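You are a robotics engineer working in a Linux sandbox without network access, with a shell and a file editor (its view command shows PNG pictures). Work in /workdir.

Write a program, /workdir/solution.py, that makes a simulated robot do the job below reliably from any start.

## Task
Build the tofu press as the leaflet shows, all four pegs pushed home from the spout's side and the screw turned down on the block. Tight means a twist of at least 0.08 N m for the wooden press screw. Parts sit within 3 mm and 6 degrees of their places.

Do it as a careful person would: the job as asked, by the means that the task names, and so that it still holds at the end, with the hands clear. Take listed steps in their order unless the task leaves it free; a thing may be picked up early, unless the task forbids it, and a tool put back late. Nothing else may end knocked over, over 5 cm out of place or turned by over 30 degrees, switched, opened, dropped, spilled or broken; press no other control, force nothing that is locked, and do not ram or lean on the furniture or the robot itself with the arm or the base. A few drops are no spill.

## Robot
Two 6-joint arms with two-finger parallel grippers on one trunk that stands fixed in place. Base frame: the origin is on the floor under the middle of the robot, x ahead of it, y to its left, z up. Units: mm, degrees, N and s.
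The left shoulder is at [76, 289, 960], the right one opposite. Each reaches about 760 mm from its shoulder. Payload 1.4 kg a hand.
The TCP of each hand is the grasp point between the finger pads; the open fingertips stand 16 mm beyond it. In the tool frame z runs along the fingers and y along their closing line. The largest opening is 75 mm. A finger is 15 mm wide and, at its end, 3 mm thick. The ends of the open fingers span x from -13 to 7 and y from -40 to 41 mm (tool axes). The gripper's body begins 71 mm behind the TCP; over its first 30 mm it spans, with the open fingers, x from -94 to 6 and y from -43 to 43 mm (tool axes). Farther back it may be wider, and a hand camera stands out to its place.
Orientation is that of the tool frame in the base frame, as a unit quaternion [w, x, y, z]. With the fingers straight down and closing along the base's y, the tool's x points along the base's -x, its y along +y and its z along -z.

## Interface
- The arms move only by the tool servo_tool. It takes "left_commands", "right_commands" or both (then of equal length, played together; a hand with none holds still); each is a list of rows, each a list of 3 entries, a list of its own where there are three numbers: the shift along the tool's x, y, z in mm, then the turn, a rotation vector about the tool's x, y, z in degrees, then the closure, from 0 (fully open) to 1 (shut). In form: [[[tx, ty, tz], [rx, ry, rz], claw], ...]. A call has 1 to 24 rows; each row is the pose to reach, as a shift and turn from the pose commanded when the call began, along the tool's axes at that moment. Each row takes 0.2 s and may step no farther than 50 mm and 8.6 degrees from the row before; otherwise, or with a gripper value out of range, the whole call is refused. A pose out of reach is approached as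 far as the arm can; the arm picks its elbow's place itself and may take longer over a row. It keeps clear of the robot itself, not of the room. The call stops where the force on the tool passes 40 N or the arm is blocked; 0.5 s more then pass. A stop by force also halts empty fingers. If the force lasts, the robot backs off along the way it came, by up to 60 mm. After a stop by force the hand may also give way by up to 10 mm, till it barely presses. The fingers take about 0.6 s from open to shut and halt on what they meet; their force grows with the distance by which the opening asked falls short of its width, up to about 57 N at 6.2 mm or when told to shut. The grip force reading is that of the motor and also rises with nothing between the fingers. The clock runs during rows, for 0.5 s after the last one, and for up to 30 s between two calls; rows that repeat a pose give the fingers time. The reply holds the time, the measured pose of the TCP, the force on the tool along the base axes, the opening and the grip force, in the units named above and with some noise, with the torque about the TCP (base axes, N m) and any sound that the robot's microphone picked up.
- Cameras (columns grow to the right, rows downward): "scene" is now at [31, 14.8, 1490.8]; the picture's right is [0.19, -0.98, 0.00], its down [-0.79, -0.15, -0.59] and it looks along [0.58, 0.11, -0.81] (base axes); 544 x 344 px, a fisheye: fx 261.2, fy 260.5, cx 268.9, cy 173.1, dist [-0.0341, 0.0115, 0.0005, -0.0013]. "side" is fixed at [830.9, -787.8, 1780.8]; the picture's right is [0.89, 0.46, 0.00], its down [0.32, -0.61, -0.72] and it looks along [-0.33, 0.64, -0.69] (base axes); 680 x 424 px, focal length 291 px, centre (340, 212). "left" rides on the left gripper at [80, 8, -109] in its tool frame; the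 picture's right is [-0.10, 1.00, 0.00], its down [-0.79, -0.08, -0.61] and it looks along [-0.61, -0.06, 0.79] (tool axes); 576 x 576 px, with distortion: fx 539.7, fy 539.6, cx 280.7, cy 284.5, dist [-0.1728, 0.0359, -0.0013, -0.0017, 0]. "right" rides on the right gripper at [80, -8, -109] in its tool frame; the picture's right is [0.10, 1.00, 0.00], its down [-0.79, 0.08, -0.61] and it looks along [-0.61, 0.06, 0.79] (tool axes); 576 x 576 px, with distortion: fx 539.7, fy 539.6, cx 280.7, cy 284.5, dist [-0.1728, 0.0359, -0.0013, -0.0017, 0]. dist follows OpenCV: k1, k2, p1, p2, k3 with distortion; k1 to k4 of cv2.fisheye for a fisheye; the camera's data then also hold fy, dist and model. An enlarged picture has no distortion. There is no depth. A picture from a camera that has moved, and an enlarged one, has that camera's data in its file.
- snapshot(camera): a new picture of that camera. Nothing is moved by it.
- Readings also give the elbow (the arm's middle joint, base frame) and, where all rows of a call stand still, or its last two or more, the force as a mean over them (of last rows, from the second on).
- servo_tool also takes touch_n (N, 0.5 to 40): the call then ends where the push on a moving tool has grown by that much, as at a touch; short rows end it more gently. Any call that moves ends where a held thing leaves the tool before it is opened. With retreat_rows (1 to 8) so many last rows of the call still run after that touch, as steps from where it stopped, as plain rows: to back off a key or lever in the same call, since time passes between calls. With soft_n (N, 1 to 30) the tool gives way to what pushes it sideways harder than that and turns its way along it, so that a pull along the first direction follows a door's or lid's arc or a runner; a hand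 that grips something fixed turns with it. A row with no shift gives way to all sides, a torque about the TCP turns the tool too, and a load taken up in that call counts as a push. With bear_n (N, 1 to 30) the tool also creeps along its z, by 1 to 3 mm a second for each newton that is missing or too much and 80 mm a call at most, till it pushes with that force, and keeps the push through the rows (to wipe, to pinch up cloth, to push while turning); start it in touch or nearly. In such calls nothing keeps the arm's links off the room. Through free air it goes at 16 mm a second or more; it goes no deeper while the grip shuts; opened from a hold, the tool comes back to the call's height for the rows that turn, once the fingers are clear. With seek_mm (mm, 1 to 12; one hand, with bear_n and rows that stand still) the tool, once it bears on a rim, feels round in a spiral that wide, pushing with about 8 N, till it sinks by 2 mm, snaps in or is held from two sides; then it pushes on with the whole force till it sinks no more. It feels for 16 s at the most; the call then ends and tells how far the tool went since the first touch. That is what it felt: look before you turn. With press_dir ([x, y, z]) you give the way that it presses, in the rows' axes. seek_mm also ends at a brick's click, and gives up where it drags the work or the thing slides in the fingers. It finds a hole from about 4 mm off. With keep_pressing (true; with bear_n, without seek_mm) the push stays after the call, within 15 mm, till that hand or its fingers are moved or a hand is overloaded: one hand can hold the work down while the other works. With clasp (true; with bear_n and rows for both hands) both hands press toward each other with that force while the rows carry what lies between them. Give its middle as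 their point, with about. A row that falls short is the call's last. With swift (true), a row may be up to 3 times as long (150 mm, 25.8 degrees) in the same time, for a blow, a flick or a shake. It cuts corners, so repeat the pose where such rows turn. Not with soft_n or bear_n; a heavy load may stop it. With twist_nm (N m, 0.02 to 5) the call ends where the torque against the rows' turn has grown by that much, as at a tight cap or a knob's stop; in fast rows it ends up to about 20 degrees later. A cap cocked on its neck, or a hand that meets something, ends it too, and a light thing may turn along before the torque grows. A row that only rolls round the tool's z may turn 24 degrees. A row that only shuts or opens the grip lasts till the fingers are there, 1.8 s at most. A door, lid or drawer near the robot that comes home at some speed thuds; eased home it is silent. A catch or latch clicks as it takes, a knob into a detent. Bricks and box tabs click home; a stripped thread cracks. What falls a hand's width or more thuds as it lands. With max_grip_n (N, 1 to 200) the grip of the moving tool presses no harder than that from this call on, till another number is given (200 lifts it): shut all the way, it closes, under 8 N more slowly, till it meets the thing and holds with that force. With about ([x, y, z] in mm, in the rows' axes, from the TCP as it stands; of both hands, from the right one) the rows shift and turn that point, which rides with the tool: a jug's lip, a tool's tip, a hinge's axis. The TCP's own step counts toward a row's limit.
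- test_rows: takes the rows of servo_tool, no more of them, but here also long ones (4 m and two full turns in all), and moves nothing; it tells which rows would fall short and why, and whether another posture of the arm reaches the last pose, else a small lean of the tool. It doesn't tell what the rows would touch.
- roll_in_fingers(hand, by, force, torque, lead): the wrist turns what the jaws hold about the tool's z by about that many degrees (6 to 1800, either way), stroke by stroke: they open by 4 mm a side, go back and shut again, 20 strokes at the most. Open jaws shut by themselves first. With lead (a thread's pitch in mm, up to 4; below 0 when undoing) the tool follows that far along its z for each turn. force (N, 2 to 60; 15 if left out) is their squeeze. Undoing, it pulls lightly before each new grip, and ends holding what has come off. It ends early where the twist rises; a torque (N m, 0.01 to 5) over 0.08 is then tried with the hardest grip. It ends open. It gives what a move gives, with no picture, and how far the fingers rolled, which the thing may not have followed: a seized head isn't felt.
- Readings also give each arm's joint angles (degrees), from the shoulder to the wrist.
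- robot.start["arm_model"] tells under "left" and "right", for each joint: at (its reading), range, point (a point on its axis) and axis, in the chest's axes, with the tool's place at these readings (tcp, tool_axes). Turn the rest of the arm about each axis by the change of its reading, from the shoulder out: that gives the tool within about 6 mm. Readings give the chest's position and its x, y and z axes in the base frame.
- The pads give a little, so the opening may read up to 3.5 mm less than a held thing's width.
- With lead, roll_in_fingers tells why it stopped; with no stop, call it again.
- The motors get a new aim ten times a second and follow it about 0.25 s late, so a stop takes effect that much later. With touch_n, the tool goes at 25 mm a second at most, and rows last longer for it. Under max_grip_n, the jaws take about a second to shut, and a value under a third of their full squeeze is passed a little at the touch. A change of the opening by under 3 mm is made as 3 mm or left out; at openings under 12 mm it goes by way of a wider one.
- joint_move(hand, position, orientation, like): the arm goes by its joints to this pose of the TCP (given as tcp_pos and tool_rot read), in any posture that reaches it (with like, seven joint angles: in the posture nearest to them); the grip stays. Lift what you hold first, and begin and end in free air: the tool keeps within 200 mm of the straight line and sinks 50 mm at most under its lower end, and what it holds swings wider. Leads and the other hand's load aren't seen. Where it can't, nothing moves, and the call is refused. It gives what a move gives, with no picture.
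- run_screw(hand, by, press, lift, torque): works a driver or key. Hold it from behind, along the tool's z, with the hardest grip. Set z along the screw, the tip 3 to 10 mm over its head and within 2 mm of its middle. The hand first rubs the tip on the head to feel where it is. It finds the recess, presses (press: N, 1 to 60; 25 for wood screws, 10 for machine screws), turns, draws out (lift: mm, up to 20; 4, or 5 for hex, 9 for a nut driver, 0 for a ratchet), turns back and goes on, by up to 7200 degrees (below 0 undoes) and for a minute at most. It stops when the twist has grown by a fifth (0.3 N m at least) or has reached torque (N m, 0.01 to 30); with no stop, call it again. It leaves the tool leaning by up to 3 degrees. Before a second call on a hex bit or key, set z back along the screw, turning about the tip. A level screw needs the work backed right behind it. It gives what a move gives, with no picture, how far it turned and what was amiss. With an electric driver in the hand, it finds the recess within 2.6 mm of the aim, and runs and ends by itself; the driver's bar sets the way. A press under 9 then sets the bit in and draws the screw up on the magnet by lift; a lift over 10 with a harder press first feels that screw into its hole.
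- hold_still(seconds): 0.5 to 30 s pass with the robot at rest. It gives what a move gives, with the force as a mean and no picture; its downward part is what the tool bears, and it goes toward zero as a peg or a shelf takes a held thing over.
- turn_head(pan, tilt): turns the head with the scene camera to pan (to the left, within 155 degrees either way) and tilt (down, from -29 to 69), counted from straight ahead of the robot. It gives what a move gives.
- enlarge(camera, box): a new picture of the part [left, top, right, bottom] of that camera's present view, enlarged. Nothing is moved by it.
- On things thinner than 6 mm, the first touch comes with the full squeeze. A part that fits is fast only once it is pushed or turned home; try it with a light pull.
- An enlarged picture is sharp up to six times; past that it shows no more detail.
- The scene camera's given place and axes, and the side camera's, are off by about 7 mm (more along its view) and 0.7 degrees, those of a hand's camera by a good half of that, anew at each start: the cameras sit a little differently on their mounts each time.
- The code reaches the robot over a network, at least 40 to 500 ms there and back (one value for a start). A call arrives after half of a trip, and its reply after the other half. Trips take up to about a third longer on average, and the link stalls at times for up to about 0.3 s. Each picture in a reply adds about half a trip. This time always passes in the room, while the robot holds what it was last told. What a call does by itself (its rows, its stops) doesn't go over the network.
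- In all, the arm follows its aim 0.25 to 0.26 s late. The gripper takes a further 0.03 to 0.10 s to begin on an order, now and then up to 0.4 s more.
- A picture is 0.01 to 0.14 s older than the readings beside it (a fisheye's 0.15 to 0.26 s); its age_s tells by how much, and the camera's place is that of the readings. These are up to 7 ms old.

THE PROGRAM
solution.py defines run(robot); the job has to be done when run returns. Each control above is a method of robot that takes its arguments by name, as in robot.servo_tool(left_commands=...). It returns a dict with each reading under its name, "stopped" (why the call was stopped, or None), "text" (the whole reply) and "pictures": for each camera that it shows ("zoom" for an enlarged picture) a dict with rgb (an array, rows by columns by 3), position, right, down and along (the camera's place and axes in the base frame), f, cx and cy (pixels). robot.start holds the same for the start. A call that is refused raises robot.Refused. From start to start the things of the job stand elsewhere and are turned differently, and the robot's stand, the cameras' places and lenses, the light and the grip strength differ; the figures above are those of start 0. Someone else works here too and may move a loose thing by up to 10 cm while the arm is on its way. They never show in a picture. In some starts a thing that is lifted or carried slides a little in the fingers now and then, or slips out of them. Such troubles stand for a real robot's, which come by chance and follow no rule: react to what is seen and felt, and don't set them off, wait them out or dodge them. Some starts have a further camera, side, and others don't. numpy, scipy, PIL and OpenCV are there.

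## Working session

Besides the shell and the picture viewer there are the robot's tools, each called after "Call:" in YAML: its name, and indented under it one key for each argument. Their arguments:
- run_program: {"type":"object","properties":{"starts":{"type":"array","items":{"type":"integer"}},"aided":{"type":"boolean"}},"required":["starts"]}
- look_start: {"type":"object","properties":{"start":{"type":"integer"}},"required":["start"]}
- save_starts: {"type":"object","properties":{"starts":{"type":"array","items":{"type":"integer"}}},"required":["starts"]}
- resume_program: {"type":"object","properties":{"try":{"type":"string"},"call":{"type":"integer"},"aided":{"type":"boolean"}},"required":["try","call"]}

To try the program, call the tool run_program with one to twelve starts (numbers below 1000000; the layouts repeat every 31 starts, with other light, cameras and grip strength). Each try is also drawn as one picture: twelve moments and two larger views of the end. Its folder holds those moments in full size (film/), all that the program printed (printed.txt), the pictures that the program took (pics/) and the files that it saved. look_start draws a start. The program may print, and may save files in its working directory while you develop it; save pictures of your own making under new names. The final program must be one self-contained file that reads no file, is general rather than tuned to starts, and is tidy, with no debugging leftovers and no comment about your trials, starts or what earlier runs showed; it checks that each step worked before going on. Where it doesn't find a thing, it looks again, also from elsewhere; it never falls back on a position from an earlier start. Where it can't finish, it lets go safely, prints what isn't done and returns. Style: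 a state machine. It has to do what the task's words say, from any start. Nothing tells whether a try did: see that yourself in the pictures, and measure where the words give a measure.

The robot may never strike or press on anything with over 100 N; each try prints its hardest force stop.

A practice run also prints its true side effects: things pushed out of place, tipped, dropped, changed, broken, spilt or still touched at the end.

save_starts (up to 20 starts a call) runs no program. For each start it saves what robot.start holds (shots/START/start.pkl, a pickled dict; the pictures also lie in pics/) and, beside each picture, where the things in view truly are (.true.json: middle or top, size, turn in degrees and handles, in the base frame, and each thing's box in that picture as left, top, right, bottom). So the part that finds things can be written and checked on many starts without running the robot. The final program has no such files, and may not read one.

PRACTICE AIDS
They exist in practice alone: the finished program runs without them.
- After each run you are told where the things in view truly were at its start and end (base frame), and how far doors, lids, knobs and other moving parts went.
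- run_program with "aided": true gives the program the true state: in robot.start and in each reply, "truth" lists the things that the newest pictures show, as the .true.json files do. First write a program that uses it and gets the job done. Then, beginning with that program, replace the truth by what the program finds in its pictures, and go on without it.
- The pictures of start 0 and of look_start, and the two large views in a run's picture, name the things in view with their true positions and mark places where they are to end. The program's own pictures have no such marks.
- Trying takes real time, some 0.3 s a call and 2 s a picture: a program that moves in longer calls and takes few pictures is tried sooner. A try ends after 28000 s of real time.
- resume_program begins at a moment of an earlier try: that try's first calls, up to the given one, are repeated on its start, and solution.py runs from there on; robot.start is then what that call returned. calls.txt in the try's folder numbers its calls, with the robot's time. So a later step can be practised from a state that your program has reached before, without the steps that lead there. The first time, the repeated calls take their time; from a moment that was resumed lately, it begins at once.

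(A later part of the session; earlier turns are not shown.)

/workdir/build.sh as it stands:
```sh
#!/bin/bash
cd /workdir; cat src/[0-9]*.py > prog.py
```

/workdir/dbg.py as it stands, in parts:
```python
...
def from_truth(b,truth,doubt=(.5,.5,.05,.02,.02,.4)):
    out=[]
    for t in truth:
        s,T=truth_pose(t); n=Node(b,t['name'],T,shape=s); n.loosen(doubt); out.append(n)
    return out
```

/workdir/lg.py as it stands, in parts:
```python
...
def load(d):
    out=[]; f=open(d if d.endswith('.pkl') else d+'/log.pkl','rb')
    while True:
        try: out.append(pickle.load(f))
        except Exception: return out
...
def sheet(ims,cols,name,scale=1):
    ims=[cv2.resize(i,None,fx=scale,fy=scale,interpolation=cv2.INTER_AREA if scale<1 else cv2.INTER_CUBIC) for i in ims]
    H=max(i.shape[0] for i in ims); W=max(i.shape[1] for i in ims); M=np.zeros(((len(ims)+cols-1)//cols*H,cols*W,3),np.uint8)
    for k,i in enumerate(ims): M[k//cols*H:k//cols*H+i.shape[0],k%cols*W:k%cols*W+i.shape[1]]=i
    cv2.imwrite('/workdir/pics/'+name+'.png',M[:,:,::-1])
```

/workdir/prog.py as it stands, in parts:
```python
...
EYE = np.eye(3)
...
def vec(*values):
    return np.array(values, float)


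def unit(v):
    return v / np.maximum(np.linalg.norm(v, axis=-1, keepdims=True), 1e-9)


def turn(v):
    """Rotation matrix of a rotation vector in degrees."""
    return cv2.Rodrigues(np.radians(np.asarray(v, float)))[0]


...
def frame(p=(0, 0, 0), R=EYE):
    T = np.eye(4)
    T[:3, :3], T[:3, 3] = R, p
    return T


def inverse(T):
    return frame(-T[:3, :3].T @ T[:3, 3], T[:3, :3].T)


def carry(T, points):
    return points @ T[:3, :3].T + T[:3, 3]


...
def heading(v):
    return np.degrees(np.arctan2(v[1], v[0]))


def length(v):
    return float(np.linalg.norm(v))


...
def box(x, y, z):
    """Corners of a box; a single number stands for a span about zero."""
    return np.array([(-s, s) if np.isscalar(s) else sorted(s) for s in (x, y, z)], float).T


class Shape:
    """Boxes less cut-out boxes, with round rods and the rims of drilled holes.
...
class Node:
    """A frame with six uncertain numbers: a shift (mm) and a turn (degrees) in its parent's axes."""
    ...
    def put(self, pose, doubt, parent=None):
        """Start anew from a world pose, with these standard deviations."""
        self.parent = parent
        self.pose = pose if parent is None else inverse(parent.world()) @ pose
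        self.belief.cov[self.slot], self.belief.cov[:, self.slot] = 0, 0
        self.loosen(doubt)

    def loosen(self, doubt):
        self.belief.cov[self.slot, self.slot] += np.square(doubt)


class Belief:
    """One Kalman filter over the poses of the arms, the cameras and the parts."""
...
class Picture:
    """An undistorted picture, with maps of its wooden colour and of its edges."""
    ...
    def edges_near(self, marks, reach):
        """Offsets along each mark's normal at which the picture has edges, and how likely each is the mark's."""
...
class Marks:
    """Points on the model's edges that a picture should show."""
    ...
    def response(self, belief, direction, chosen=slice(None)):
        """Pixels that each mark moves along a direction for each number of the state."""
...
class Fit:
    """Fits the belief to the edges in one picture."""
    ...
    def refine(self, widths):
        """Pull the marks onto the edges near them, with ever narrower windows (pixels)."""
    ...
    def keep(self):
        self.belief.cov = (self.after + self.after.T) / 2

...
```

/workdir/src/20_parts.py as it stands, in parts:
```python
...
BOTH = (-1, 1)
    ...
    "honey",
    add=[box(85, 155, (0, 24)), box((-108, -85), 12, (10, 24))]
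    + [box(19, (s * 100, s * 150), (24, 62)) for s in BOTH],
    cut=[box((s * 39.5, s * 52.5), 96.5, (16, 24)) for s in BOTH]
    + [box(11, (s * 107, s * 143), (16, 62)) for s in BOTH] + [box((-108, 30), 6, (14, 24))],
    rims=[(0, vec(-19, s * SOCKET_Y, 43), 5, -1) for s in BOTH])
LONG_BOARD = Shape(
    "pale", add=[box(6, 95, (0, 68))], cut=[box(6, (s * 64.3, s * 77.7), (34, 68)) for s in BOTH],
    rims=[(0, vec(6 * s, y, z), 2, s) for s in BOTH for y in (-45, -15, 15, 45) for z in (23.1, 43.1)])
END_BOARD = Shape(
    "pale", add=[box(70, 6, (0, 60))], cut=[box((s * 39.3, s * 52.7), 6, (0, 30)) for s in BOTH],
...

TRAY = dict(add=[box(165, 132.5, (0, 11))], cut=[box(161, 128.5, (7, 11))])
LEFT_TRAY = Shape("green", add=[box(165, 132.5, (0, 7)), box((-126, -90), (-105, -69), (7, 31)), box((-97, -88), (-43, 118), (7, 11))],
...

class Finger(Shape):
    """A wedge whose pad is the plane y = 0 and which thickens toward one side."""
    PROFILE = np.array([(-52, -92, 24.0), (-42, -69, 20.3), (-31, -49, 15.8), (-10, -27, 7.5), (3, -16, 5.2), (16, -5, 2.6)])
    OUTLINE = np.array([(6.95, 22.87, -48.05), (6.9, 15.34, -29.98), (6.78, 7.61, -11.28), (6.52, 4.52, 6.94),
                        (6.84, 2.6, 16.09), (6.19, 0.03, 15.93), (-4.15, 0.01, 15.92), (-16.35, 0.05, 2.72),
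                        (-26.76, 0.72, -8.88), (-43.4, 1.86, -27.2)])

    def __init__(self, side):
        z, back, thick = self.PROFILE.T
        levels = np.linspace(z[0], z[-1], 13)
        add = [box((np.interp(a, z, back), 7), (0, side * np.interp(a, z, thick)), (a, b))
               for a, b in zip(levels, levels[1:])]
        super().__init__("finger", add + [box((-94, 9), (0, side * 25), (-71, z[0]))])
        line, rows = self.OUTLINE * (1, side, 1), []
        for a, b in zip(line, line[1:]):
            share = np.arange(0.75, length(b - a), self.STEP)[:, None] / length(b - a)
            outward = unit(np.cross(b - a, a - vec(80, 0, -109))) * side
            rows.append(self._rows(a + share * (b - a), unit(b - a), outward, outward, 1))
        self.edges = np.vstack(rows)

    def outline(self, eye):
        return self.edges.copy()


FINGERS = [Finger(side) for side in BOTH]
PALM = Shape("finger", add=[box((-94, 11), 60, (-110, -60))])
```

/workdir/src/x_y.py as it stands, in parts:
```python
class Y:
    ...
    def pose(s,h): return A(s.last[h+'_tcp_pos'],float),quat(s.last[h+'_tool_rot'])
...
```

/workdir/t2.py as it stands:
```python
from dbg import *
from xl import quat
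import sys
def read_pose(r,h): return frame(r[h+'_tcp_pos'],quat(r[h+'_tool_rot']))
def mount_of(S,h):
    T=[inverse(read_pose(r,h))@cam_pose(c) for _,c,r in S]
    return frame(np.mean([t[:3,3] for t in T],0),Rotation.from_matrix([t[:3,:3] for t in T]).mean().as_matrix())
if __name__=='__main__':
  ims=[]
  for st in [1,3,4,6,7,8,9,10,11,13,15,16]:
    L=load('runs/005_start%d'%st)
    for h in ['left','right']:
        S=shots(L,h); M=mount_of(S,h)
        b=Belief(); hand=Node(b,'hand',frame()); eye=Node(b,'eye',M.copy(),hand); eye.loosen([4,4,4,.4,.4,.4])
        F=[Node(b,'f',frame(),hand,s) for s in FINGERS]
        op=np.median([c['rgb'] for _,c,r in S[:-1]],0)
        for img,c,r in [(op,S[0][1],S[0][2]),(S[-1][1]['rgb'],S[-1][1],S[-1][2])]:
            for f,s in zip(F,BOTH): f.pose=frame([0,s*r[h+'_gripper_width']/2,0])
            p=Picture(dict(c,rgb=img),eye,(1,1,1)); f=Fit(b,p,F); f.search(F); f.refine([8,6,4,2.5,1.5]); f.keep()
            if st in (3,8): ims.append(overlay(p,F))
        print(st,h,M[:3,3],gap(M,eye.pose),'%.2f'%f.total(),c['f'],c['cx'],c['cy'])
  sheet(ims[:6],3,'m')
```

View /workdir/pics/m.png

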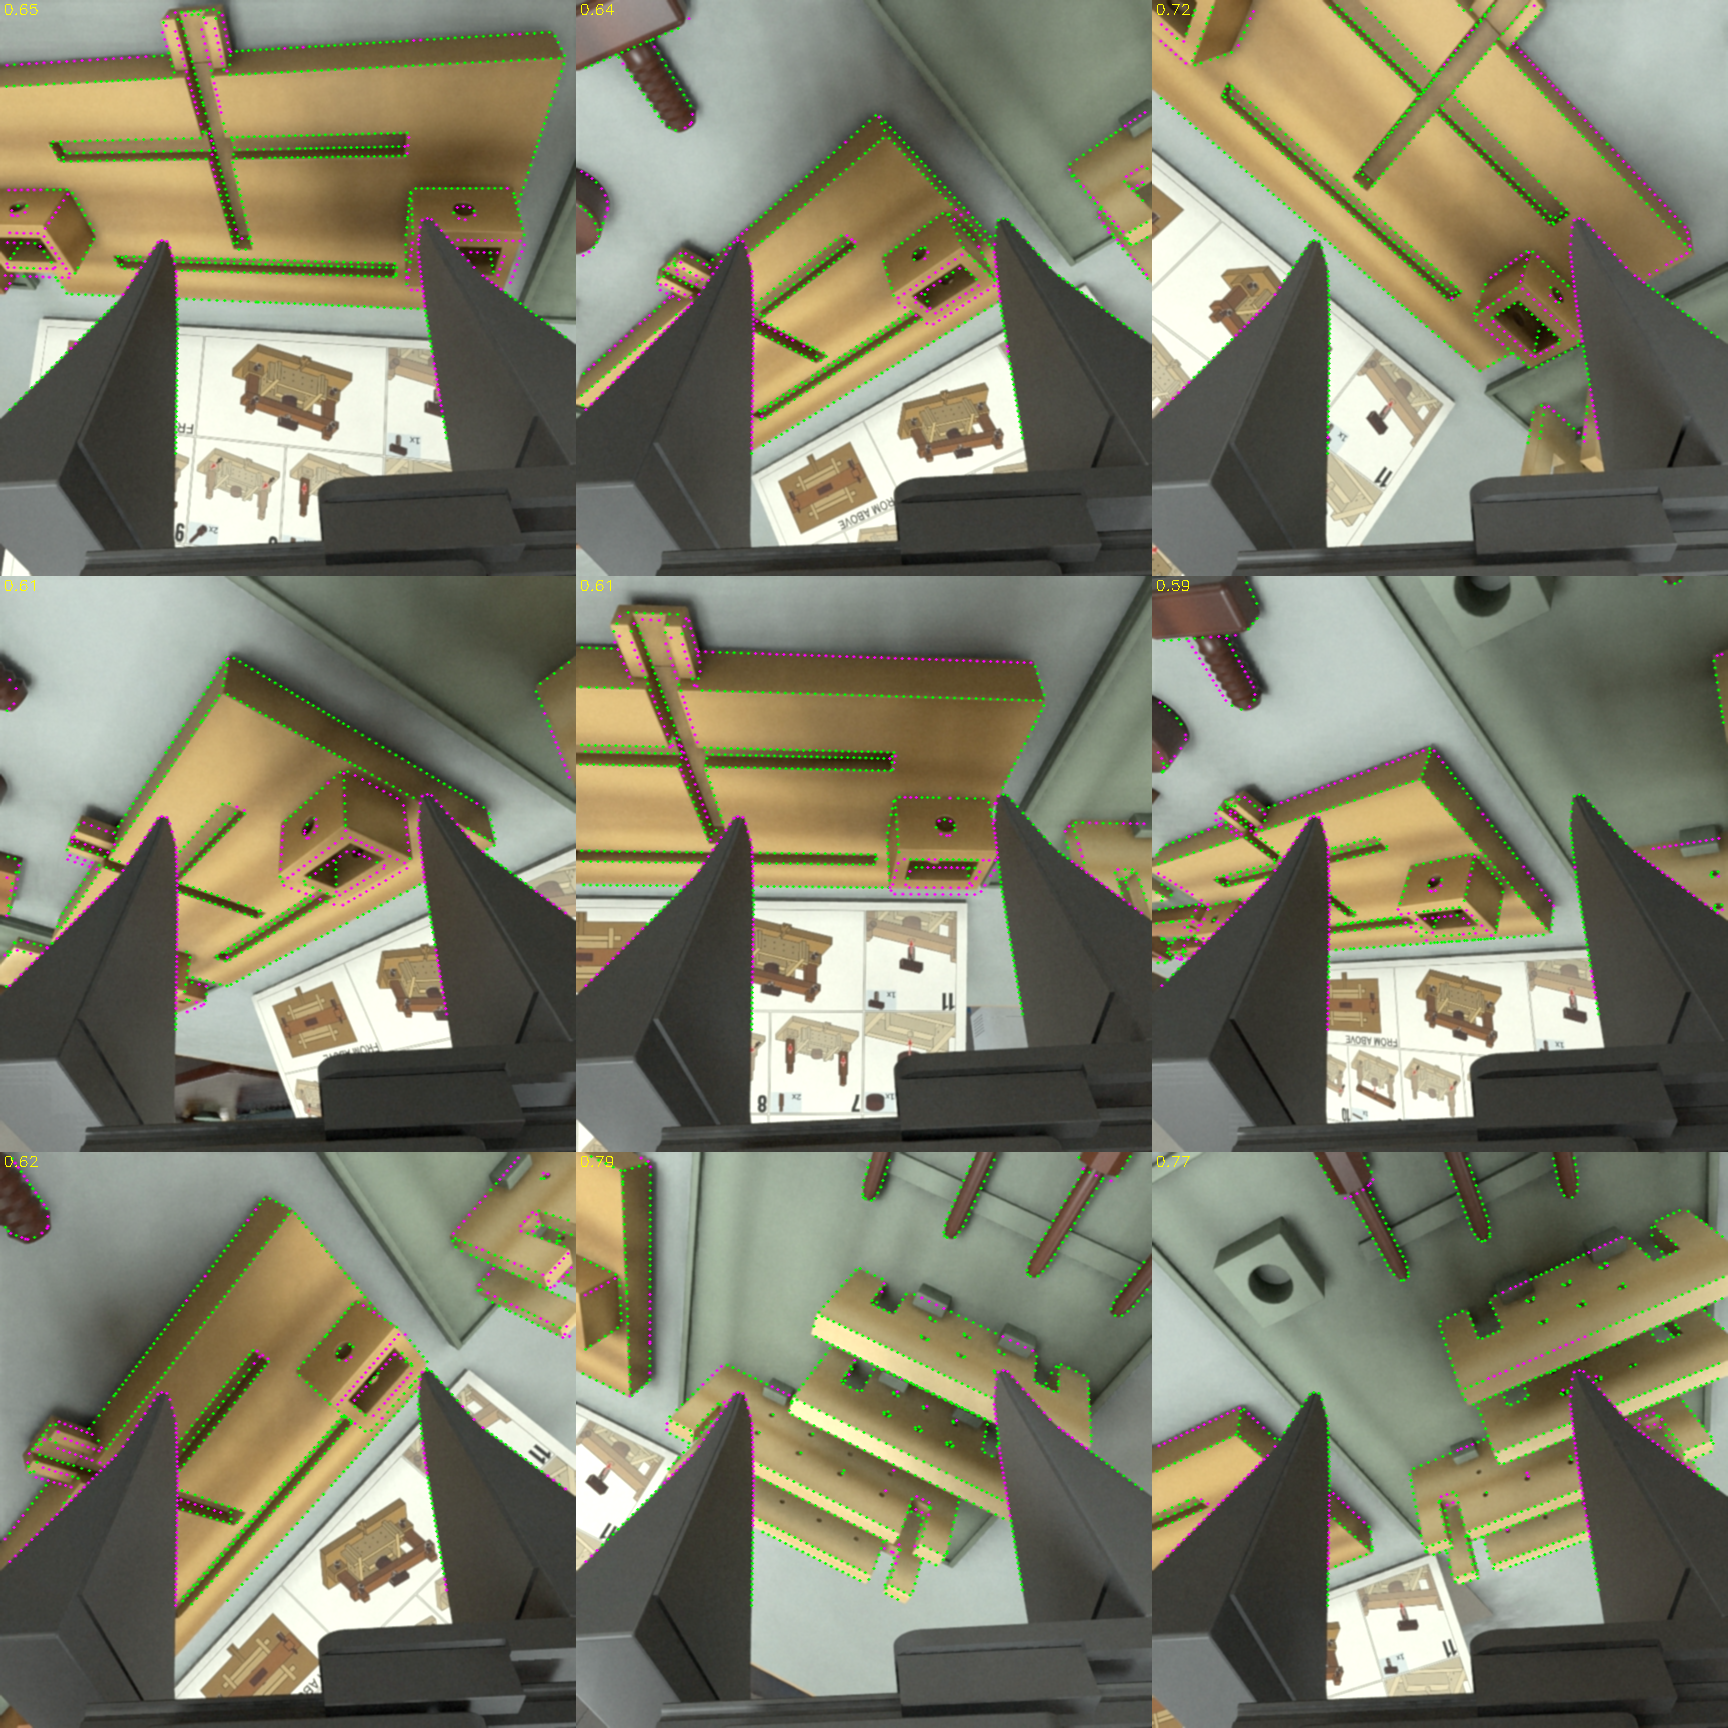

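```bash
cd /workdir; export OMP_NUM_THREADS=1 OPENBLAS_NUM_THREADS=1; python - <<'E'
s=open('src/20_parts.py').read()
s=s.replace("box(19, (s * 100, s * 150), (24, 62))","box(19, (s * 100, s * 150), (24, 58))")
open('src/20_parts.py','w').write(s)
E
./build.sh; (python t4.py 1 3 4 6 7 8 > o1.txt &  python t4.py 9 10 11 13 15 16 > o2.txt; wait); cat o1.txt o2.txt
cat > v2.py <<'E'
from t4 import *
R=pickle.load(open('runs/005_start3/fit.pkl','rb')); ims=[]
B=R['things'][0][1]
def crop(o,P,h=48,sc=6):
    c=pic(o['pic']); q=carry(inverse(o['eye']),P); u=(np.array([c['cx'],c['cy']])+c['f']*q[:2]/q[2]).astype(int)
    if (u<20).any() or (u>556).any(): return None
    im=np.pad(c['rgb'],((h,h),(h,h),(0,0)))[u[1]:u[1]+2*h,u[0]:u[0]+2*h].astype(float)
    return cv2.resize((255*np.clip(im/np.percentile(im,99),0,1)**.8).astype(np.uint8),None,fx=sc,fy=sc,interpolation=cv2.INTER_CUBIC)
for st in (3,13,8):
  R=pickle.load(open('runs/005_start%d/fit.pkl'%st,'rb')); B=R['things'][0][1]
  for o in R['views'][4:11]:
    i=crop(o,carry(B,vec(-92,0,18)),60,3.5)
    if i is not None: ims.append(i)
sheet(ims[:12],4,'m')
E
python v2.py
```

```text
1 0.82 0.75 0.77 0.87 0.69 0.70 0.72 0.69 0.75 0.77 0.74 0.74 0.75 0.73 0.74 0.74 0.74 0.73 0.74 0.67 0.76 0.72 0.73 0.75 0.64 0.77 0.71 0.75 0.73 0.74 0.75 0.75 0.76 0.75 0.75 0.75 0.74 0.74 0.82 0.76 0.77 0.76
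3 0.84 0.79 0.78 0.87 0.69 0.71 0.81 0.70 0.67 0.63 0.67 0.68 0.67 0.66 0.69 0.69 0.68 0.68 0.68 0.78 0.81 0.79 0.78 0.74 0.71 0.74 0.70 0.71 0.70 0.73 0.75 0.75 0.74 0.75 0.75 0.75 0.74 0.74 0.78 0.77 0.77 0.82
4 0.81 0.79 0.76 0.85 0.78 0.69 0.73 0.68 0.75 0.72 0.73 0.73 0.73 0.75 0.66 0.66 0.67 0.68 0.70 0.73 0.74 0.76 0.78 0.74 0.77 0.70 0.73 0.75 0.74 0.74 0.73 0.74 0.72 0.74 0.71 0.74 0.74 0.74 0.77 0.77 0.75 0.78
6 0.82 0.83 0.77 0.87 0.74 0.74 0.75 0.73 0.72 0.74 0.72 0.72 0.72 0.73 0.71 0.73 0.73 0.74 0.73 0.89 0.91 0.85 0.84 0.69 0.74 0.80 0.69 0.82 0.79 0.80 0.81 0.82 0.80 0.81 0.81 0.81 0.81 0.81 0.80 0.78 0.80 0.80
7 0.81 0.75 0.75 0.86 0.73 0.73 0.73 0.67 0.58 0.71 0.66 0.66 0.68 0.68 0.67 0.66 0.67 0.67 0.68 0.73 0.70 0.75 0.71 0.76 0.73 0.71 0.71 0.68 0.75 0.78 0.77 0.78 0.77 0.78 0.78 0.78 0.78 0.78 0.81 0.78 0.83 0.83
8 0.81 0.72 0.76 0.87 0.77 0.75 0.77 0.80 0.75 0.69 0.71 0.73 0.73 0.72 0.72 0.71 0.71 0.70 0.71 0.79 0.79 0.77 0.73 0.69 0.79 0.68 0.70 0.72 0.69 0.74 0.75 0.75 0.75 0.76 0.76 0.76 0.76 0.76 0.80 0.80 0.75 0.74
9 0.86 0.79 0.79 0.87 0.71 0.74 0.69 0.73 0.74 0.71 0.70 0.71 0.70 0.71 0.71 0.69 0.70 0.71 0.70 0.76 0.80 0.76 0.76 0.71 0.72 0.69 0.74 0.70 0.70 0.75 0.76 0.77 0.76 0.76 0.75 0.75 0.76 0.76 0.76 0.80 0.76 0.78
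10 0.82 0.76 0.80 0.87 0.73 0.78 0.39 0.19 0.19 0.75 0.70 0.72 0.71 0.70 0.70 0.72 0.72 0.71 0.71 0.68 0.71 0.70 0.68 0.72 0.74 0.71 0.69 0.71 0.77 0.74 0.76 0.76 0.75 0.75 0.76 0.75 0.75 0.76 0.77 0.82 0.76 0.76
11 0.85 0.78 0.80 0.89 0.67 0.72 0.67 0.72 0.74 0.68 0.72 0.72 0.72 0.72 0.72 0.72 0.72 0.72 0.72 0.77 0.75 0.79 0.80 0.68 0.71 0.70 0.66 0.70 0.66 0.71 0.72 0.72 0.73 0.72 0.72 0.72 0.73 0.73 0.77 0.78 0.71 0.73
13 0.82 0.78 0.77 0.87 0.72 0.77 0.80 0.72 0.79 0.16 0.25 0.73 0.73 0.74 0.74 0.75 0.73 0.75 0.73 0.28 0.60 0.71 0.63 0.79 0.73 0.76 0.72 0.75 0.71 0.71 0.73 0.73 0.74 0.73 0.73 0.74 0.74 0.74 0.77 0.82 0.79 0.77
15 0.79 0.77 0.76 0.86 0.74 0.75 0.73 0.74 0.77 0.73 0.72 0.72 0.72 0.70 0.71 0.71 0.71 0.71 0.72 0.75 0.75 0.74 0.68 0.77 0.73 0.70 0.66 0.78 0.70 0.72 0.72 0.73 0.74 0.74 0.73 0.74 0.74 0.73 0.81 0.78 0.72 0.73
16 0.81 0.74 0.77 0.87 0.71 0.74 0.74 0.77 0.74 0.75 0.77 0.76 0.77 0.77 0.76 0.78 0.77 0.77 0.76 0.77 0.75 0.78 0.78 0.75 0.75 0.78 0.74 0.73 0.77 0.67 0.69 0.68 0.67 0.69 0.68 0.68 0.68 0.68 0.73 0.78 0.80 0.80
```

View /workdir/pics/m.png

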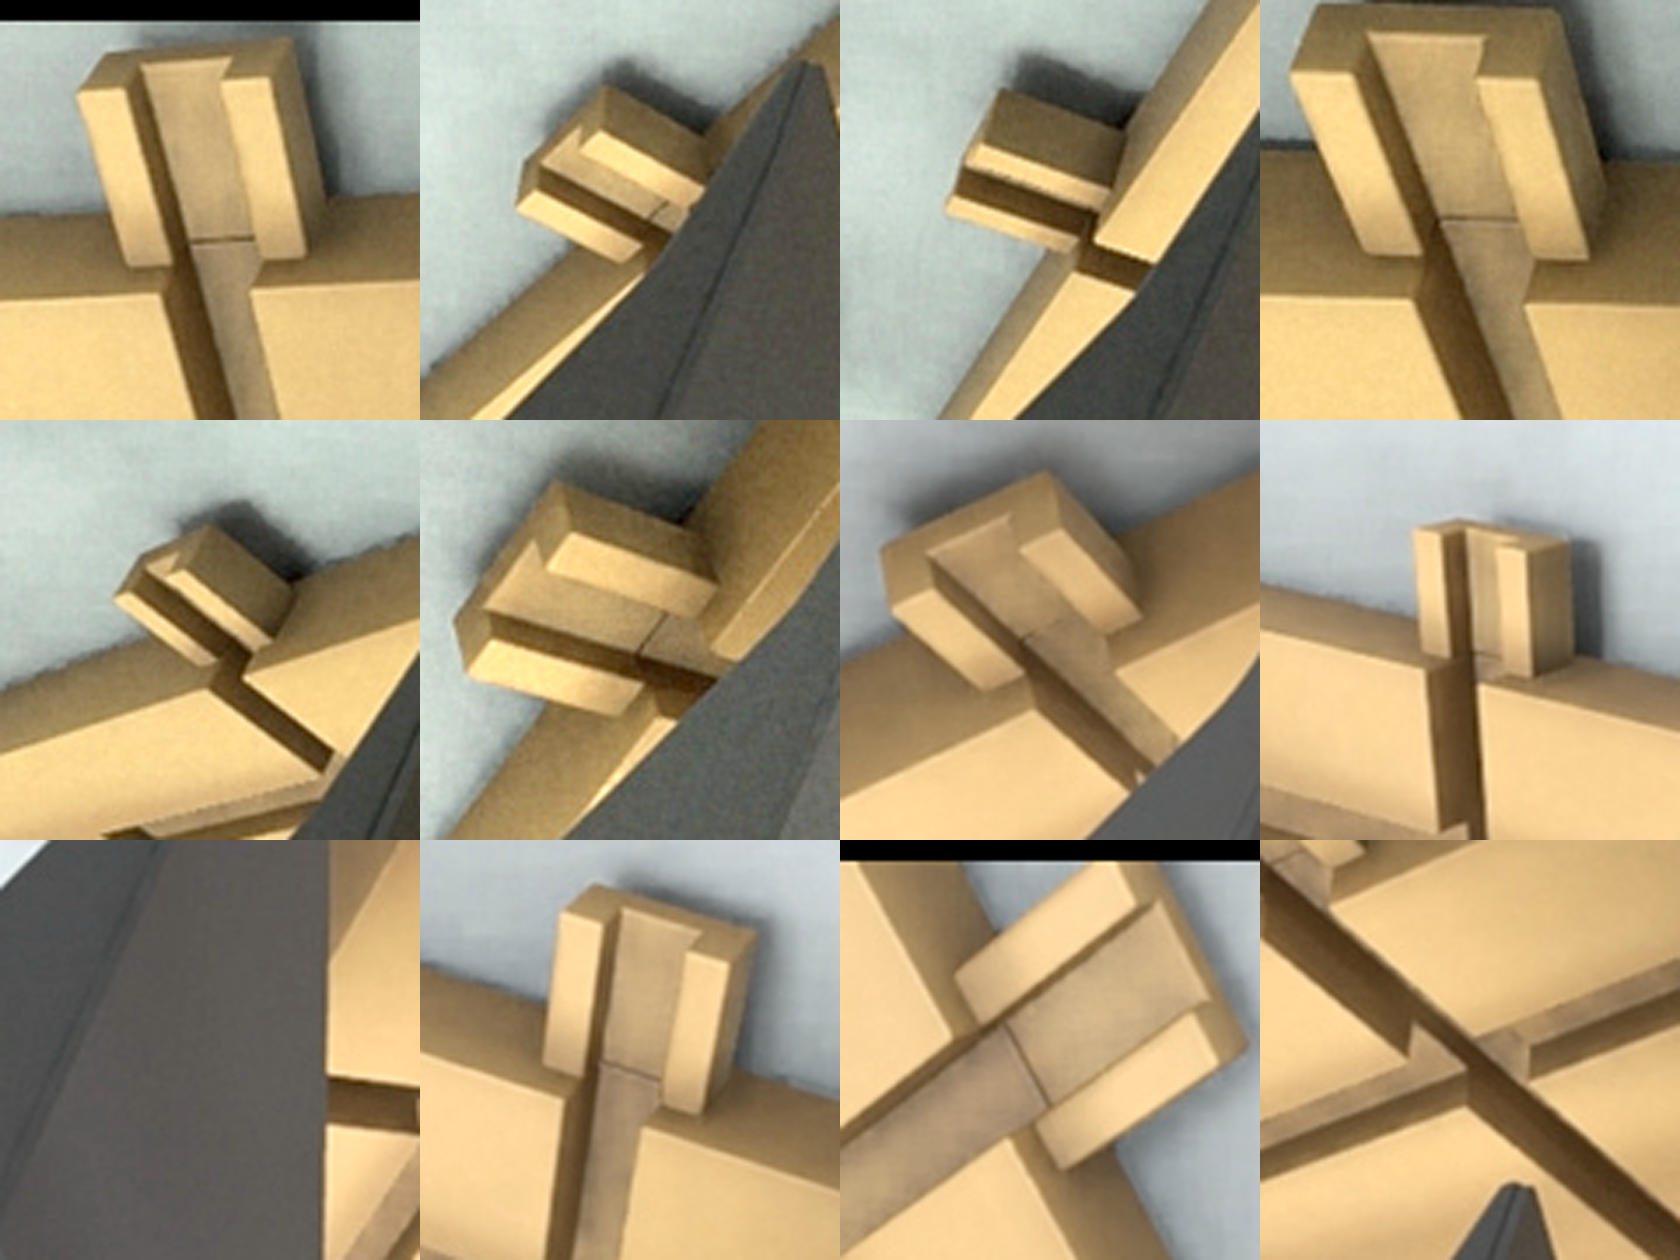

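```bash
cd /workdir; export OMP_NUM_THREADS=1 OPENBLAS_NUM_THREADS=1; python - <<'E'
s=open('src/20_parts.py').read()
s=s.replace("box((-108, -85), 12, (10, 24))","box((-108, -85), 12, (6, 18))").replace("box((-108, 30), 6, (14, 24))","box((-108, 30), 5.5, (12, 24))")
a=s.index('TRAY = dict'); b=s.index('class Finger')
s=s[:a]+'''TRAY = ([box(165, 132.5, (0, 7))] + [box((s * 161, s * 165), 132.5, (7, 11)) for s in BOTH]
        + [box(165, (s * 128.5, s * 132.5), (7, 11)) for s in BOTH])
RACKS = [(x, 45 + s * 26) for x in (-30, 25) for s in BOTH] + [(x, s * 45.5) for x in (80, 135) for s in BOTH]
LEFT_TRAY = Shape(
    "green", add=TRAY + [box((-126, -90), (-105, -69), (7, 31)), box((-97, -88), (-43, 118), (7, 11.1))]
    + [box((x + s * 6.5, x + s * 14), (y - 10, y + 10), (7, 17)) for x, y in RACKS for s in BOTH],
    rims=[(2, vec(-108, -87, 31), 10, 1)])
RIGHT_TRAY = Shape("green", add=TRAY)


'''+s[b:]
open('src/20_parts.py','w').write(s)
E
./build.sh; cat > t5.py <<'E'
from t4 import *
for st in (3,13,8,10):
    R=pickle.load(open('runs/005_start%d/fit.pkl'%st,'rb'))
    T={}
    for n,P in R['things']: T.setdefault(n,[]).append(P)
    for ref,names in [('long side board',['long side board','short end board','locking peg']),('cross beam',['cross beam','press upright','press lid','slatted drain grate'])]:
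        A=T[ref][0]
        print(st,heading(A[:3,0]),[(n[:5],tuple(np.round((inverse(A)@P)[:3,3],1).tolist()),round(heading((inverse(A)@P)[:3,1]),1)) for n in names for P in T[n]])
E
python t5.py | sed 's/np.float64//g'
```

```text
3 -0.35660755475712064 [('long ', (0.0, 0.0, 0.0), (90.0)), ('long ', (-54.9, -0.3, -0.0), (90.2)), ('short', (-110.0, 44.4, 0.0), (0.1)), ('short', (-164.9, 44.1, 0.0), (0.1)), ('locki', (-280.2, 100.4, 8.0), (90.5)), ('locki', (-279.9, 56.4, 8.0), (90.4)), ('locki', (-279.6, 12.3, 8.0), (90.5)), ('locki', (-279.6, -31.7, 8.0), (90.5))]
3 86.61804912996283 [('cross', (0.0, 0.0, 0.0), (90.0)), ('press', (208.9, -135.2, 10.0), (-89.9)), ('press', (208.7, -73.6, 10.0), (-90.0)), ('press', (131.5, 9.3, -0.5), (0.0)), ('slatt', (288.7, 135.5, -7.0), (-82.4))]
13 -0.23606202517211983 [('long ', (0.0, 0.0, 0.0), (90.0)), ('long ', (-54.9, -0.4, 0.0), (90.1)), ('short', (-110.0, 44.7, 0.0), (0.2)), ('short', (-164.8, 44.6, 0.0), (0.2)), ('locki', (-280.0, 101.2, 8.0), (90.3)), ('locki', (-279.8, 57.2, 8.0), (90.3)), ('locki', (-279.6, 13.1, 8.0), (90.3)), ('locki', (-279.4, -30.9, 8.0), (90.3))]
13 89.1412563780516 [('cross', (0.0, 0.0, 0.0), (90.0)), ('press', (209.9, -134.7, 10.0), (-90.2)), ('press', (210.0, -73.0, 10.0), (-90.0)), ('press', (132.3, 8.6, -0.4), (-0.1)), ('slatt', (132.4, 112.7, -0.0), (-0.0))]
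8 -0.8843372499816048 [('long ', (0.0, 0.0, 0.0), (90.0)), ('long ', (-55.0, -0.2, -0.0), (90.1)), ('short', (-110.1, 44.5, 0.0), (0.1)), ('short', (-165.0, 44.2, 0.0), (0.1)), ('locki', (-280.2, 101.2, 8.0), (90.0)), ('locki', (-279.8, 57.0, 8.0), (90.0)), ('locki', (-279.9, 13.1, 8.0), (90.0)), ('locki', (-279.5, -30.8, 8.0), (90.0))]
8 86.44487815736305 [('cross', (0.0, 0.0, 0.0), (90.0)), ('press', (209.5, -135.1, 10.0), (-90.4)), ('press', (209.3, -73.3, 10.0), (-90.3)), ('press', (132.5, 8.8, -0.4), (0.0)), ('slatt', (126.3, 105.8, -0.0), (178.7))]
10 -0.24454452531537 [('long ', (0.0, 0.0, 0.0), (90.0)), ('long ', (-54.5, 0.1, 0.0), (90.2)), ('short', (-109.4, 45.0, 0.0), (0.6)), ('short', (-164.5, 44.5, 0.0), (0.2)), ('locki', (-279.7, 101.1, 8.0), (90.3)), ('locki', (-279.5, 57.1, 8.0), (90.3)), ('locki', (-279.4, 13.1, 8.0), (90.3)), ('locki', (-279.2, -30.9, 8.0), (90.3))]
10 90.47926298262631 [('cross', (0.0, 0.0, 0.0), (90.0)), ('press', (209.5, -134.7, 10.0), (-90.3)), ('press', (209.5, -72.9, 10.0), (-90.1)), ('press', (132.2, 9.0, -0.4), (0.0)), ('slatt', (132.1, 113.1, -0.0), (0.1))]
```

```bash
cd /workdir; export OMP_NUM_THREADS=1 OPENBLAS_NUM_THREADS=1; cat > t6.py <<'E'
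from t4 import *
import prog, scipy.sparse as sp
from scipy.sparse.linalg import spsolve
NAME={id(v):k for k,v in vars(prog).items() if isinstance(v,Shape)}
def keys_of(shape,P,tan):
    """per mark: list of (key, local direction)"""
    nm=NAME[id(shape)]; out=[]; sym=[0,1] if 'TRAY' not in nm else []
    if nm=='PEG': sym=[]
    def key(a,v,tag=''):
        s=np.sign(v) if a in sym else 1
        return ((nm,tag+'xyz'[a],round(float(v*s),2)),EYE[a]*s)
    for p,t in zip(P,tan):
        ks=None
        for a,c,r,s in shape_rims[nm]:
            d=(p-c)*(1-EYE[a])
            if abs(length(d)-r)<.01 and abs(p[a]-c[a])<.01:
                ks=[((nm,'rimr',r),d/r),key(a,c[a])]+[key(k,c[k],'rim') for k in range(3) if k!=a and c[k]!=0]
        for a,c,n,r0,r1 in shape.rods:
            d=(p-c)*(1-EYE[a]); u=(p[a]-c[a])/n
            if ks is None and -.001<u<1.001 and abs(length(d)-r0-u*(r1-r0))<.01:
                ks=[((nm,'rodr',r0),unit(d)*(1-u)),((nm,'rodr',r1),unit(d)*u)]+([key(a,p[a])] if min(abs(u),abs(1-u))<.002 else [])
        if ks is None: ks=[key(a,p[a]) for a in range(3) if abs(t[a])<.5]
        out.append(ks)
    return out
import re
src=open('src/20_parts.py').read(); shape_rims={}
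class Spy:
    def __init__(s,tint,add=(),cut=(),rods=(),rims=(),rounding=0): s.rims=rims
ns=dict(vars(prog),Shape=Spy); exec(src[:src.index('class Finger')],ns); shape_rims={k:v.rims for k,v in ns.items() if isinstance(v,Spy)}
K={}; NN=[]; 
STS=[1,3,4,6,7,8,9,10,11,13,15,16]; blocks=[]
for st in STS:
    R=pickle.load(open('runs/005_start%d/fit.pkl'%st,'rb')); b=Belief()
    bodies=from_truth(b,R['truth'])
    for n,(nm,P) in zip(bodies,R['things']): n.pose=P.copy()
    by=lambda nm:[n for n in bodies if n.name==nm][0].pose
    A=by('long side board'); lt=Node(b,'lt',frame([*carry(A,vec(-135,0,0))[:2],740],turn([0,0,heading(A[:3,0])])),shape=LEFT_TRAY)
    A=by('cross beam'); rt=Node(b,'rt',frame([*carry(A,vec(100,0,0))[:2],740],turn([0,0,heading(A[:3,0])-90])),shape=RIGHT_TRAY)
    for n in(lt,rt): n.loosen([3,3,.05,.02,.02,.5])
    bodies+=[lt,rt]; eye=Node(b,'eye',frame()); fing=[Node(b,'f',frame(),None,s) for s in FINGERS+[PALM]]
    V=[o for k,o in enumerate(R['views']) if o['score']>.5 and not(11<=k<19 or 30<=k<38) and k>0]
    for it in range(2):
      rowsl=[]
      for o in V:
        eye.put(o['eye'],[.5,.5,.5,.1,.1,.1]); p=Picture(pic(o['pic']),eye,(1,1,1)); cov=[]
        if 'fing' in o:
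            for f,T in zip(fing,o['fing']): f.pose=T
            cov=fing
        F=Fit(b,p,bodies,cov); F.refine([5,3,2,1.5] if it==0 else [1.5]); F.keep(); o['eye']=eye.pose.copy()
    print(st,(inverse(lt.pose)@by('long side board'))[:3,3],(inverse(rt.pose)@by('cross beam'))[:3,3],heading(lt.pose[:3,0]),heading(rt.pose[:3,0]))
    nb=6*len(bodies); J=[];res=[];W=[]
    for k,o in enumerate(V):
        eye.pose=o['eye']; p=Picture(pic(o['pic']),eye,(1,1,1)); cov=[]
        if 'fing' in o:
            for f,T in zip(fing,o['fing']): f.pose=T
            cov=fing
        m=Marks(p,bodies,cov); off,lk=p.edges_near(m,7); rows=m.response(b,m.normal)
        g=np.c_[m.normal,-(m.normal*(m.pixel-p.centre)).sum(1)/p.f]@eye.pose[:3,:3].T*(p.f/m.depth[:,None])
        ii=[];jj=[];vv=[]
        for i,body in enumerate(bodies):
            own=np.flatnonzero(m.owner==i)
            if not len(own): continue
            P=carry(inverse(body.pose),m.point[own]); E=body.shape.outline(carry(inverse(body.pose),m.origin))
            tan=E[np.argmin(((P[:,None]-E[None,:,:3])**2).sum(2),1),3:6]
            for q,ks in zip(own,keys_of(body.shape,P,tan)):
                for key,d in ks: ii.append(q); jj.append(K.setdefault(key,len(K))); vv.append(g[q]@body.pose[:3,:3]@d)
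        E=np.zeros((len(rows),6*len(V))); E[:,6*k:6*k+6]=rows[:,eye.slot]
        J.append((sp.csr_matrix(np.c_[rows[:,:nb],E]),sp.csr_matrix((vv,(ii,jj)),shape=(len(rows),400)))); res.append(off); W.append(lk)
    prior=np.r_[np.tile([1,1,.05,.02,.02,1],len(bodies)),np.tile([5,5,5,2,2,2],len(V))]
    blocks.append((sp.vstack([j[0] for j in J]),sp.vstack([j[1] for j in J]),np.vstack(res),np.vstack(W),prior))
J=sp.hstack([sp.vstack([b[1] for b in blocks]),sp.block_diag([b[0] for b in blocks])]).tocsr(); off=np.vstack([b[2] for b in blocks]); lk=np.vstack([b[3] for b in blocks])
pr=np.ones(400)*1.5
FIX=[('BASE','y',155),('BASE','x',85),('LONG_BOARD','y',95),('END_BOARD','x',70),('BEAM','y',150),('LONG_BOARD','z',68),('END_BOARD','z',60)]
for k,i in K.items():
    if k in FIX or (k[2]==0 and k[0]!='PEG'): pr[i]=.02
pr=np.r_[pr,np.concatenate([b[4] for b in blocks])]; x=np.zeros(len(pr))
for w in [3,3,2.5,2,2,1.5,1.5,1.2,1,1,1]:
    s=lk*np.exp(-.5*((off-(J@x)[:,None])/w)**2); t=s.sum(1); r=(s*off).sum(1)/(t+1e-9); wt=t/(t+.15)/2**2
    x=spsolve((J.T@sp.diags(wt)@J+sp.diags(pr**-2.)).tocsc(),J.T@(wt*r))
cnt=np.asarray((J[:,:400]!=0).T@(t>.2).astype(float)).ravel(); tot=np.asarray((J[:,:400]!=0).sum(0)).ravel(); last=None
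for k in sorted(K):
    if k[:2]!=last: print('\n',*k[:2],end=': '); last=k[:2]
    if tot[K[k]]>20: print('%g>%.2f(%d%%)'%(k[2],k[2]+x[K[k]],100*cnt[K[k]]/tot[K[k]]),end=' ')
print(); print('rms',np.sqrt(np.average((r-J@x)**2,weights=wt)))
E
time python t6.py
```

```text
1 [135.12  -2.72   7.15] [  0.42 -89.9    7.04] 2.3903515167552656 2.2268793824770925
3 [135.12  -3.07   7.22] [ -0.24 -89.38   7.05] -0.0670817058684733 -3.375025894852627
4 [135.    -3.05   7.21] [ -0.93 -89.31   7.04] -0.052755911057091265 -3.9204115806611037
6 [135.2   -3.23   7.13] [  0.99 -91.32   6.97] 0.09569780109491767 2.549225358298535
7 [134.94  -3.14   7.13] [  0.21 -89.73   6.99] 0.023946194742349353 -1.1172785822001354
8 [135.04  -2.85   7.17] [ -0.13 -89.87   7.  ] -0.7667371687706893 -3.586239322896653
9 [135.32  -2.55   7.14] [  0.14 -89.78   7.  ] -0.03666258642103207 3.605209690245628
10 [134.45  -2.79   7.04] [ -0.06 -89.41   7.07] -0.0396994515092336 0.44164230932204457
11 [134.96  -3.09   7.2 ] [  0.8  -90.21   6.98] 0.04147212279112731 1.4885991787996207
13 [134.4   -2.48   7.09] [  0.02 -89.91   7.12] -0.0737838496378712 -1.0458097667828927
15 [134.7   -3.2    7.13] [  0.23 -89.69   7.04] 0.046992937453889515 -0.10226592174199188
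16 [135.35  -2.58   7.19] [  0.39 -89.95   7.03] 0.017456630818781405 0.4837941092011538

 BASE rimr: 5>4.44(98%) 
 BASE rimy: 125>125.16(98%) 
 BASE rimz: 43>43.28(98%) 
 BASE x: 11>10.48(93%) 19>20.68(94%) 30>30.21(95%) 39.5>39.30(97%) 52.5>52.65(98%) 85>85.02(94%) 108>107.90(91%) 
 BASE y: 5.5>6.15(97%) 12>12.80(96%) 96.5>95.93(94%) 100>100.32(95%) 107>107.64(89%) 143>142.80(89%) 150>150.04(94%) 155>155.00(92%) 
 BASE z: 0>0.04(82%) 6>6.26(93%) 12>11.53(97%) 16>18.04(94%) 18>18.52(98%) 24>25.55(98%) 58>58.63(96%) 
 BEAM rimr: 9.5>9.41(100%) 
 BEAM x: 11>10.92(87%) 21>20.86(98%) 
 BEAM y: 114>113.18(91%) 136>137.10(86%) 150>150.00(97%) 
 BEAM z: 22>21.30(99%) 
 BLOCK rodr: 23>22.16(82%) 
 BLOCK z: 0>-0.01(52%) 26>25.06(90%) 
 END_BOARD rimr: 2>1.68(88%) 
 END_BOARD rimx: 20>20.00(87%) 
 END_BOARD rimz: 16.1>18.30(84%) 37.1>38.13(92%) 
 END_BOARD x: 39.3>39.24(90%) 52.7>52.71(95%) 70>70.01(94%) 
 END_BOARD y: 6>6.10(95%) 
 END_BOARD z: 0>-0.00(91%) 30>29.95(98%) 60>60.00(97%) 
 GRATE x: 7>6.75(98%) 27>27.26(98%) 39>38.59(99%) 
 GRATE y: 50>50.29(92%) 64>63.62(98%) 
 GRATE z: 0>-0.01(98%) 16>15.36(99%) 
 LEFT_TRAY rimr: 10>9.75(96%) 
 LEFT_TRAY rimx: -108>-106.84(96%) 
 LEFT_TRAY rimy: -87>-87.41(96%) 
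 LEFT_TRAY x: -165>-164.46(97%) -161>-160.04(97%) -126>-124.86(90%) -97>-97.98(91%) -90>-89.30(85%) -88>-88.36(95%) -44>-45.39(84%) -36.5>-37.73(68%) -16>-14.84(84%) 11>9.71(65%) 18.5>17.32(72%) 66>64.12(67%) 73.5>72.18(58%) 94>96.19(14%) 121>120.04(62%) 128.5>127.30(65%) 149>150.16(68%) 161>160.75(90%) 165>165.25(92%) 
 LEFT_TRAY y: -132.5>-132.31(94%) -128.5>-127.98(96%) -105>-105.31(91%) -69>-69.61(76%) -55.5>-58.02(33%) -43>-44.95(82%) -35.5>-35.60(9%) 9>8.58(76%) 29>26.17(68%) 35.5>38.22(40%) 55.5>56.09(72%) 61>58.40(63%) 81>79.23(29%) 118>120.11(82%) 128.5>127.96(96%) 132.5>132.43(44%) 
 LEFT_TRAY z: 0>0.02(96%) 7>9.61(89%) 11>10.12(91%) 11.1>11.52(94%) 17>21.24(67%) 31>26.52(93%) 
 LID rodr: 3.5>3.52(83%) 5>5.08(80%) 
 LID x: 10>9.79(91%) 39>38.77(98%) 
 LID y: 45>44.83(94%) 64>63.74(98%) 
 LID z: 10>11.41(95%) 48>49.47(96%) 59>59.06(88%) 
 LONG_BOARD rimr: 2>1.51(87%) 
 LONG_BOARD rimy: 15>14.92(85%) 45>44.92(89%) 
 LONG_BOARD rimz: 23.1>26.56(84%) 43.1>46.46(89%) 
 LONG_BOARD x: 6>6.03(94%) 
 LONG_BOARD y: 64.3>64.39(94%) 77.7>77.63(93%) 95>94.99(91%) 
 LONG_BOARD z: 0>-0.00(93%) 34>36.82(95%) 68>67.95(98%) 
 PEG rodr: 2.8>2.66(95%) 4.3>4.11(98%) 8.7>8.84(90%) 
 PEG x: -0>0.99(81%) 22>20.11(92%) 70>69.91(85%) 
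 RIGHT_TRAY x: -165>-164.84(97%) -161>-160.39(98%) 161>160.73(70%) 165>165.29(65%) 
 RIGHT_TRAY y: -132.5>-128.10(63%) -128.5>-128.12(91%) 128.5>127.87(95%) 132.5>132.18(97%) 
 RIGHT_TRAY z: 0>0.01(99%) 7>9.97(95%) 11>10.13(89%) 
 SCREW rodr: 5>6.23(84%) 8>7.99(91%) 
 SCREW x: 9>7.42(85%) 
 SCREW y: 29>28.15(90%) 
 SCREW z: 0>0.00(86%) 42>43.01(86%) 64>63.33(84%) 
 UPRIGHT rimr: 5>4.66(99%) 
 UPRIGHT rimz: 27>24.88(99%) 137>136.10(100%) 
 UPRIGHT x: 10>9.28(99%) 
 UPRIGHT y: 10>11.08(98%) 17>16.96(97%) 
 UPRIGHT z: 0>0.00(90%) 110>108.69(90%) 158>157.64(97%) 
rms 0.3989572421300188
real	1m24.151s
user	1m22.043s
sys	0m2.034s
```

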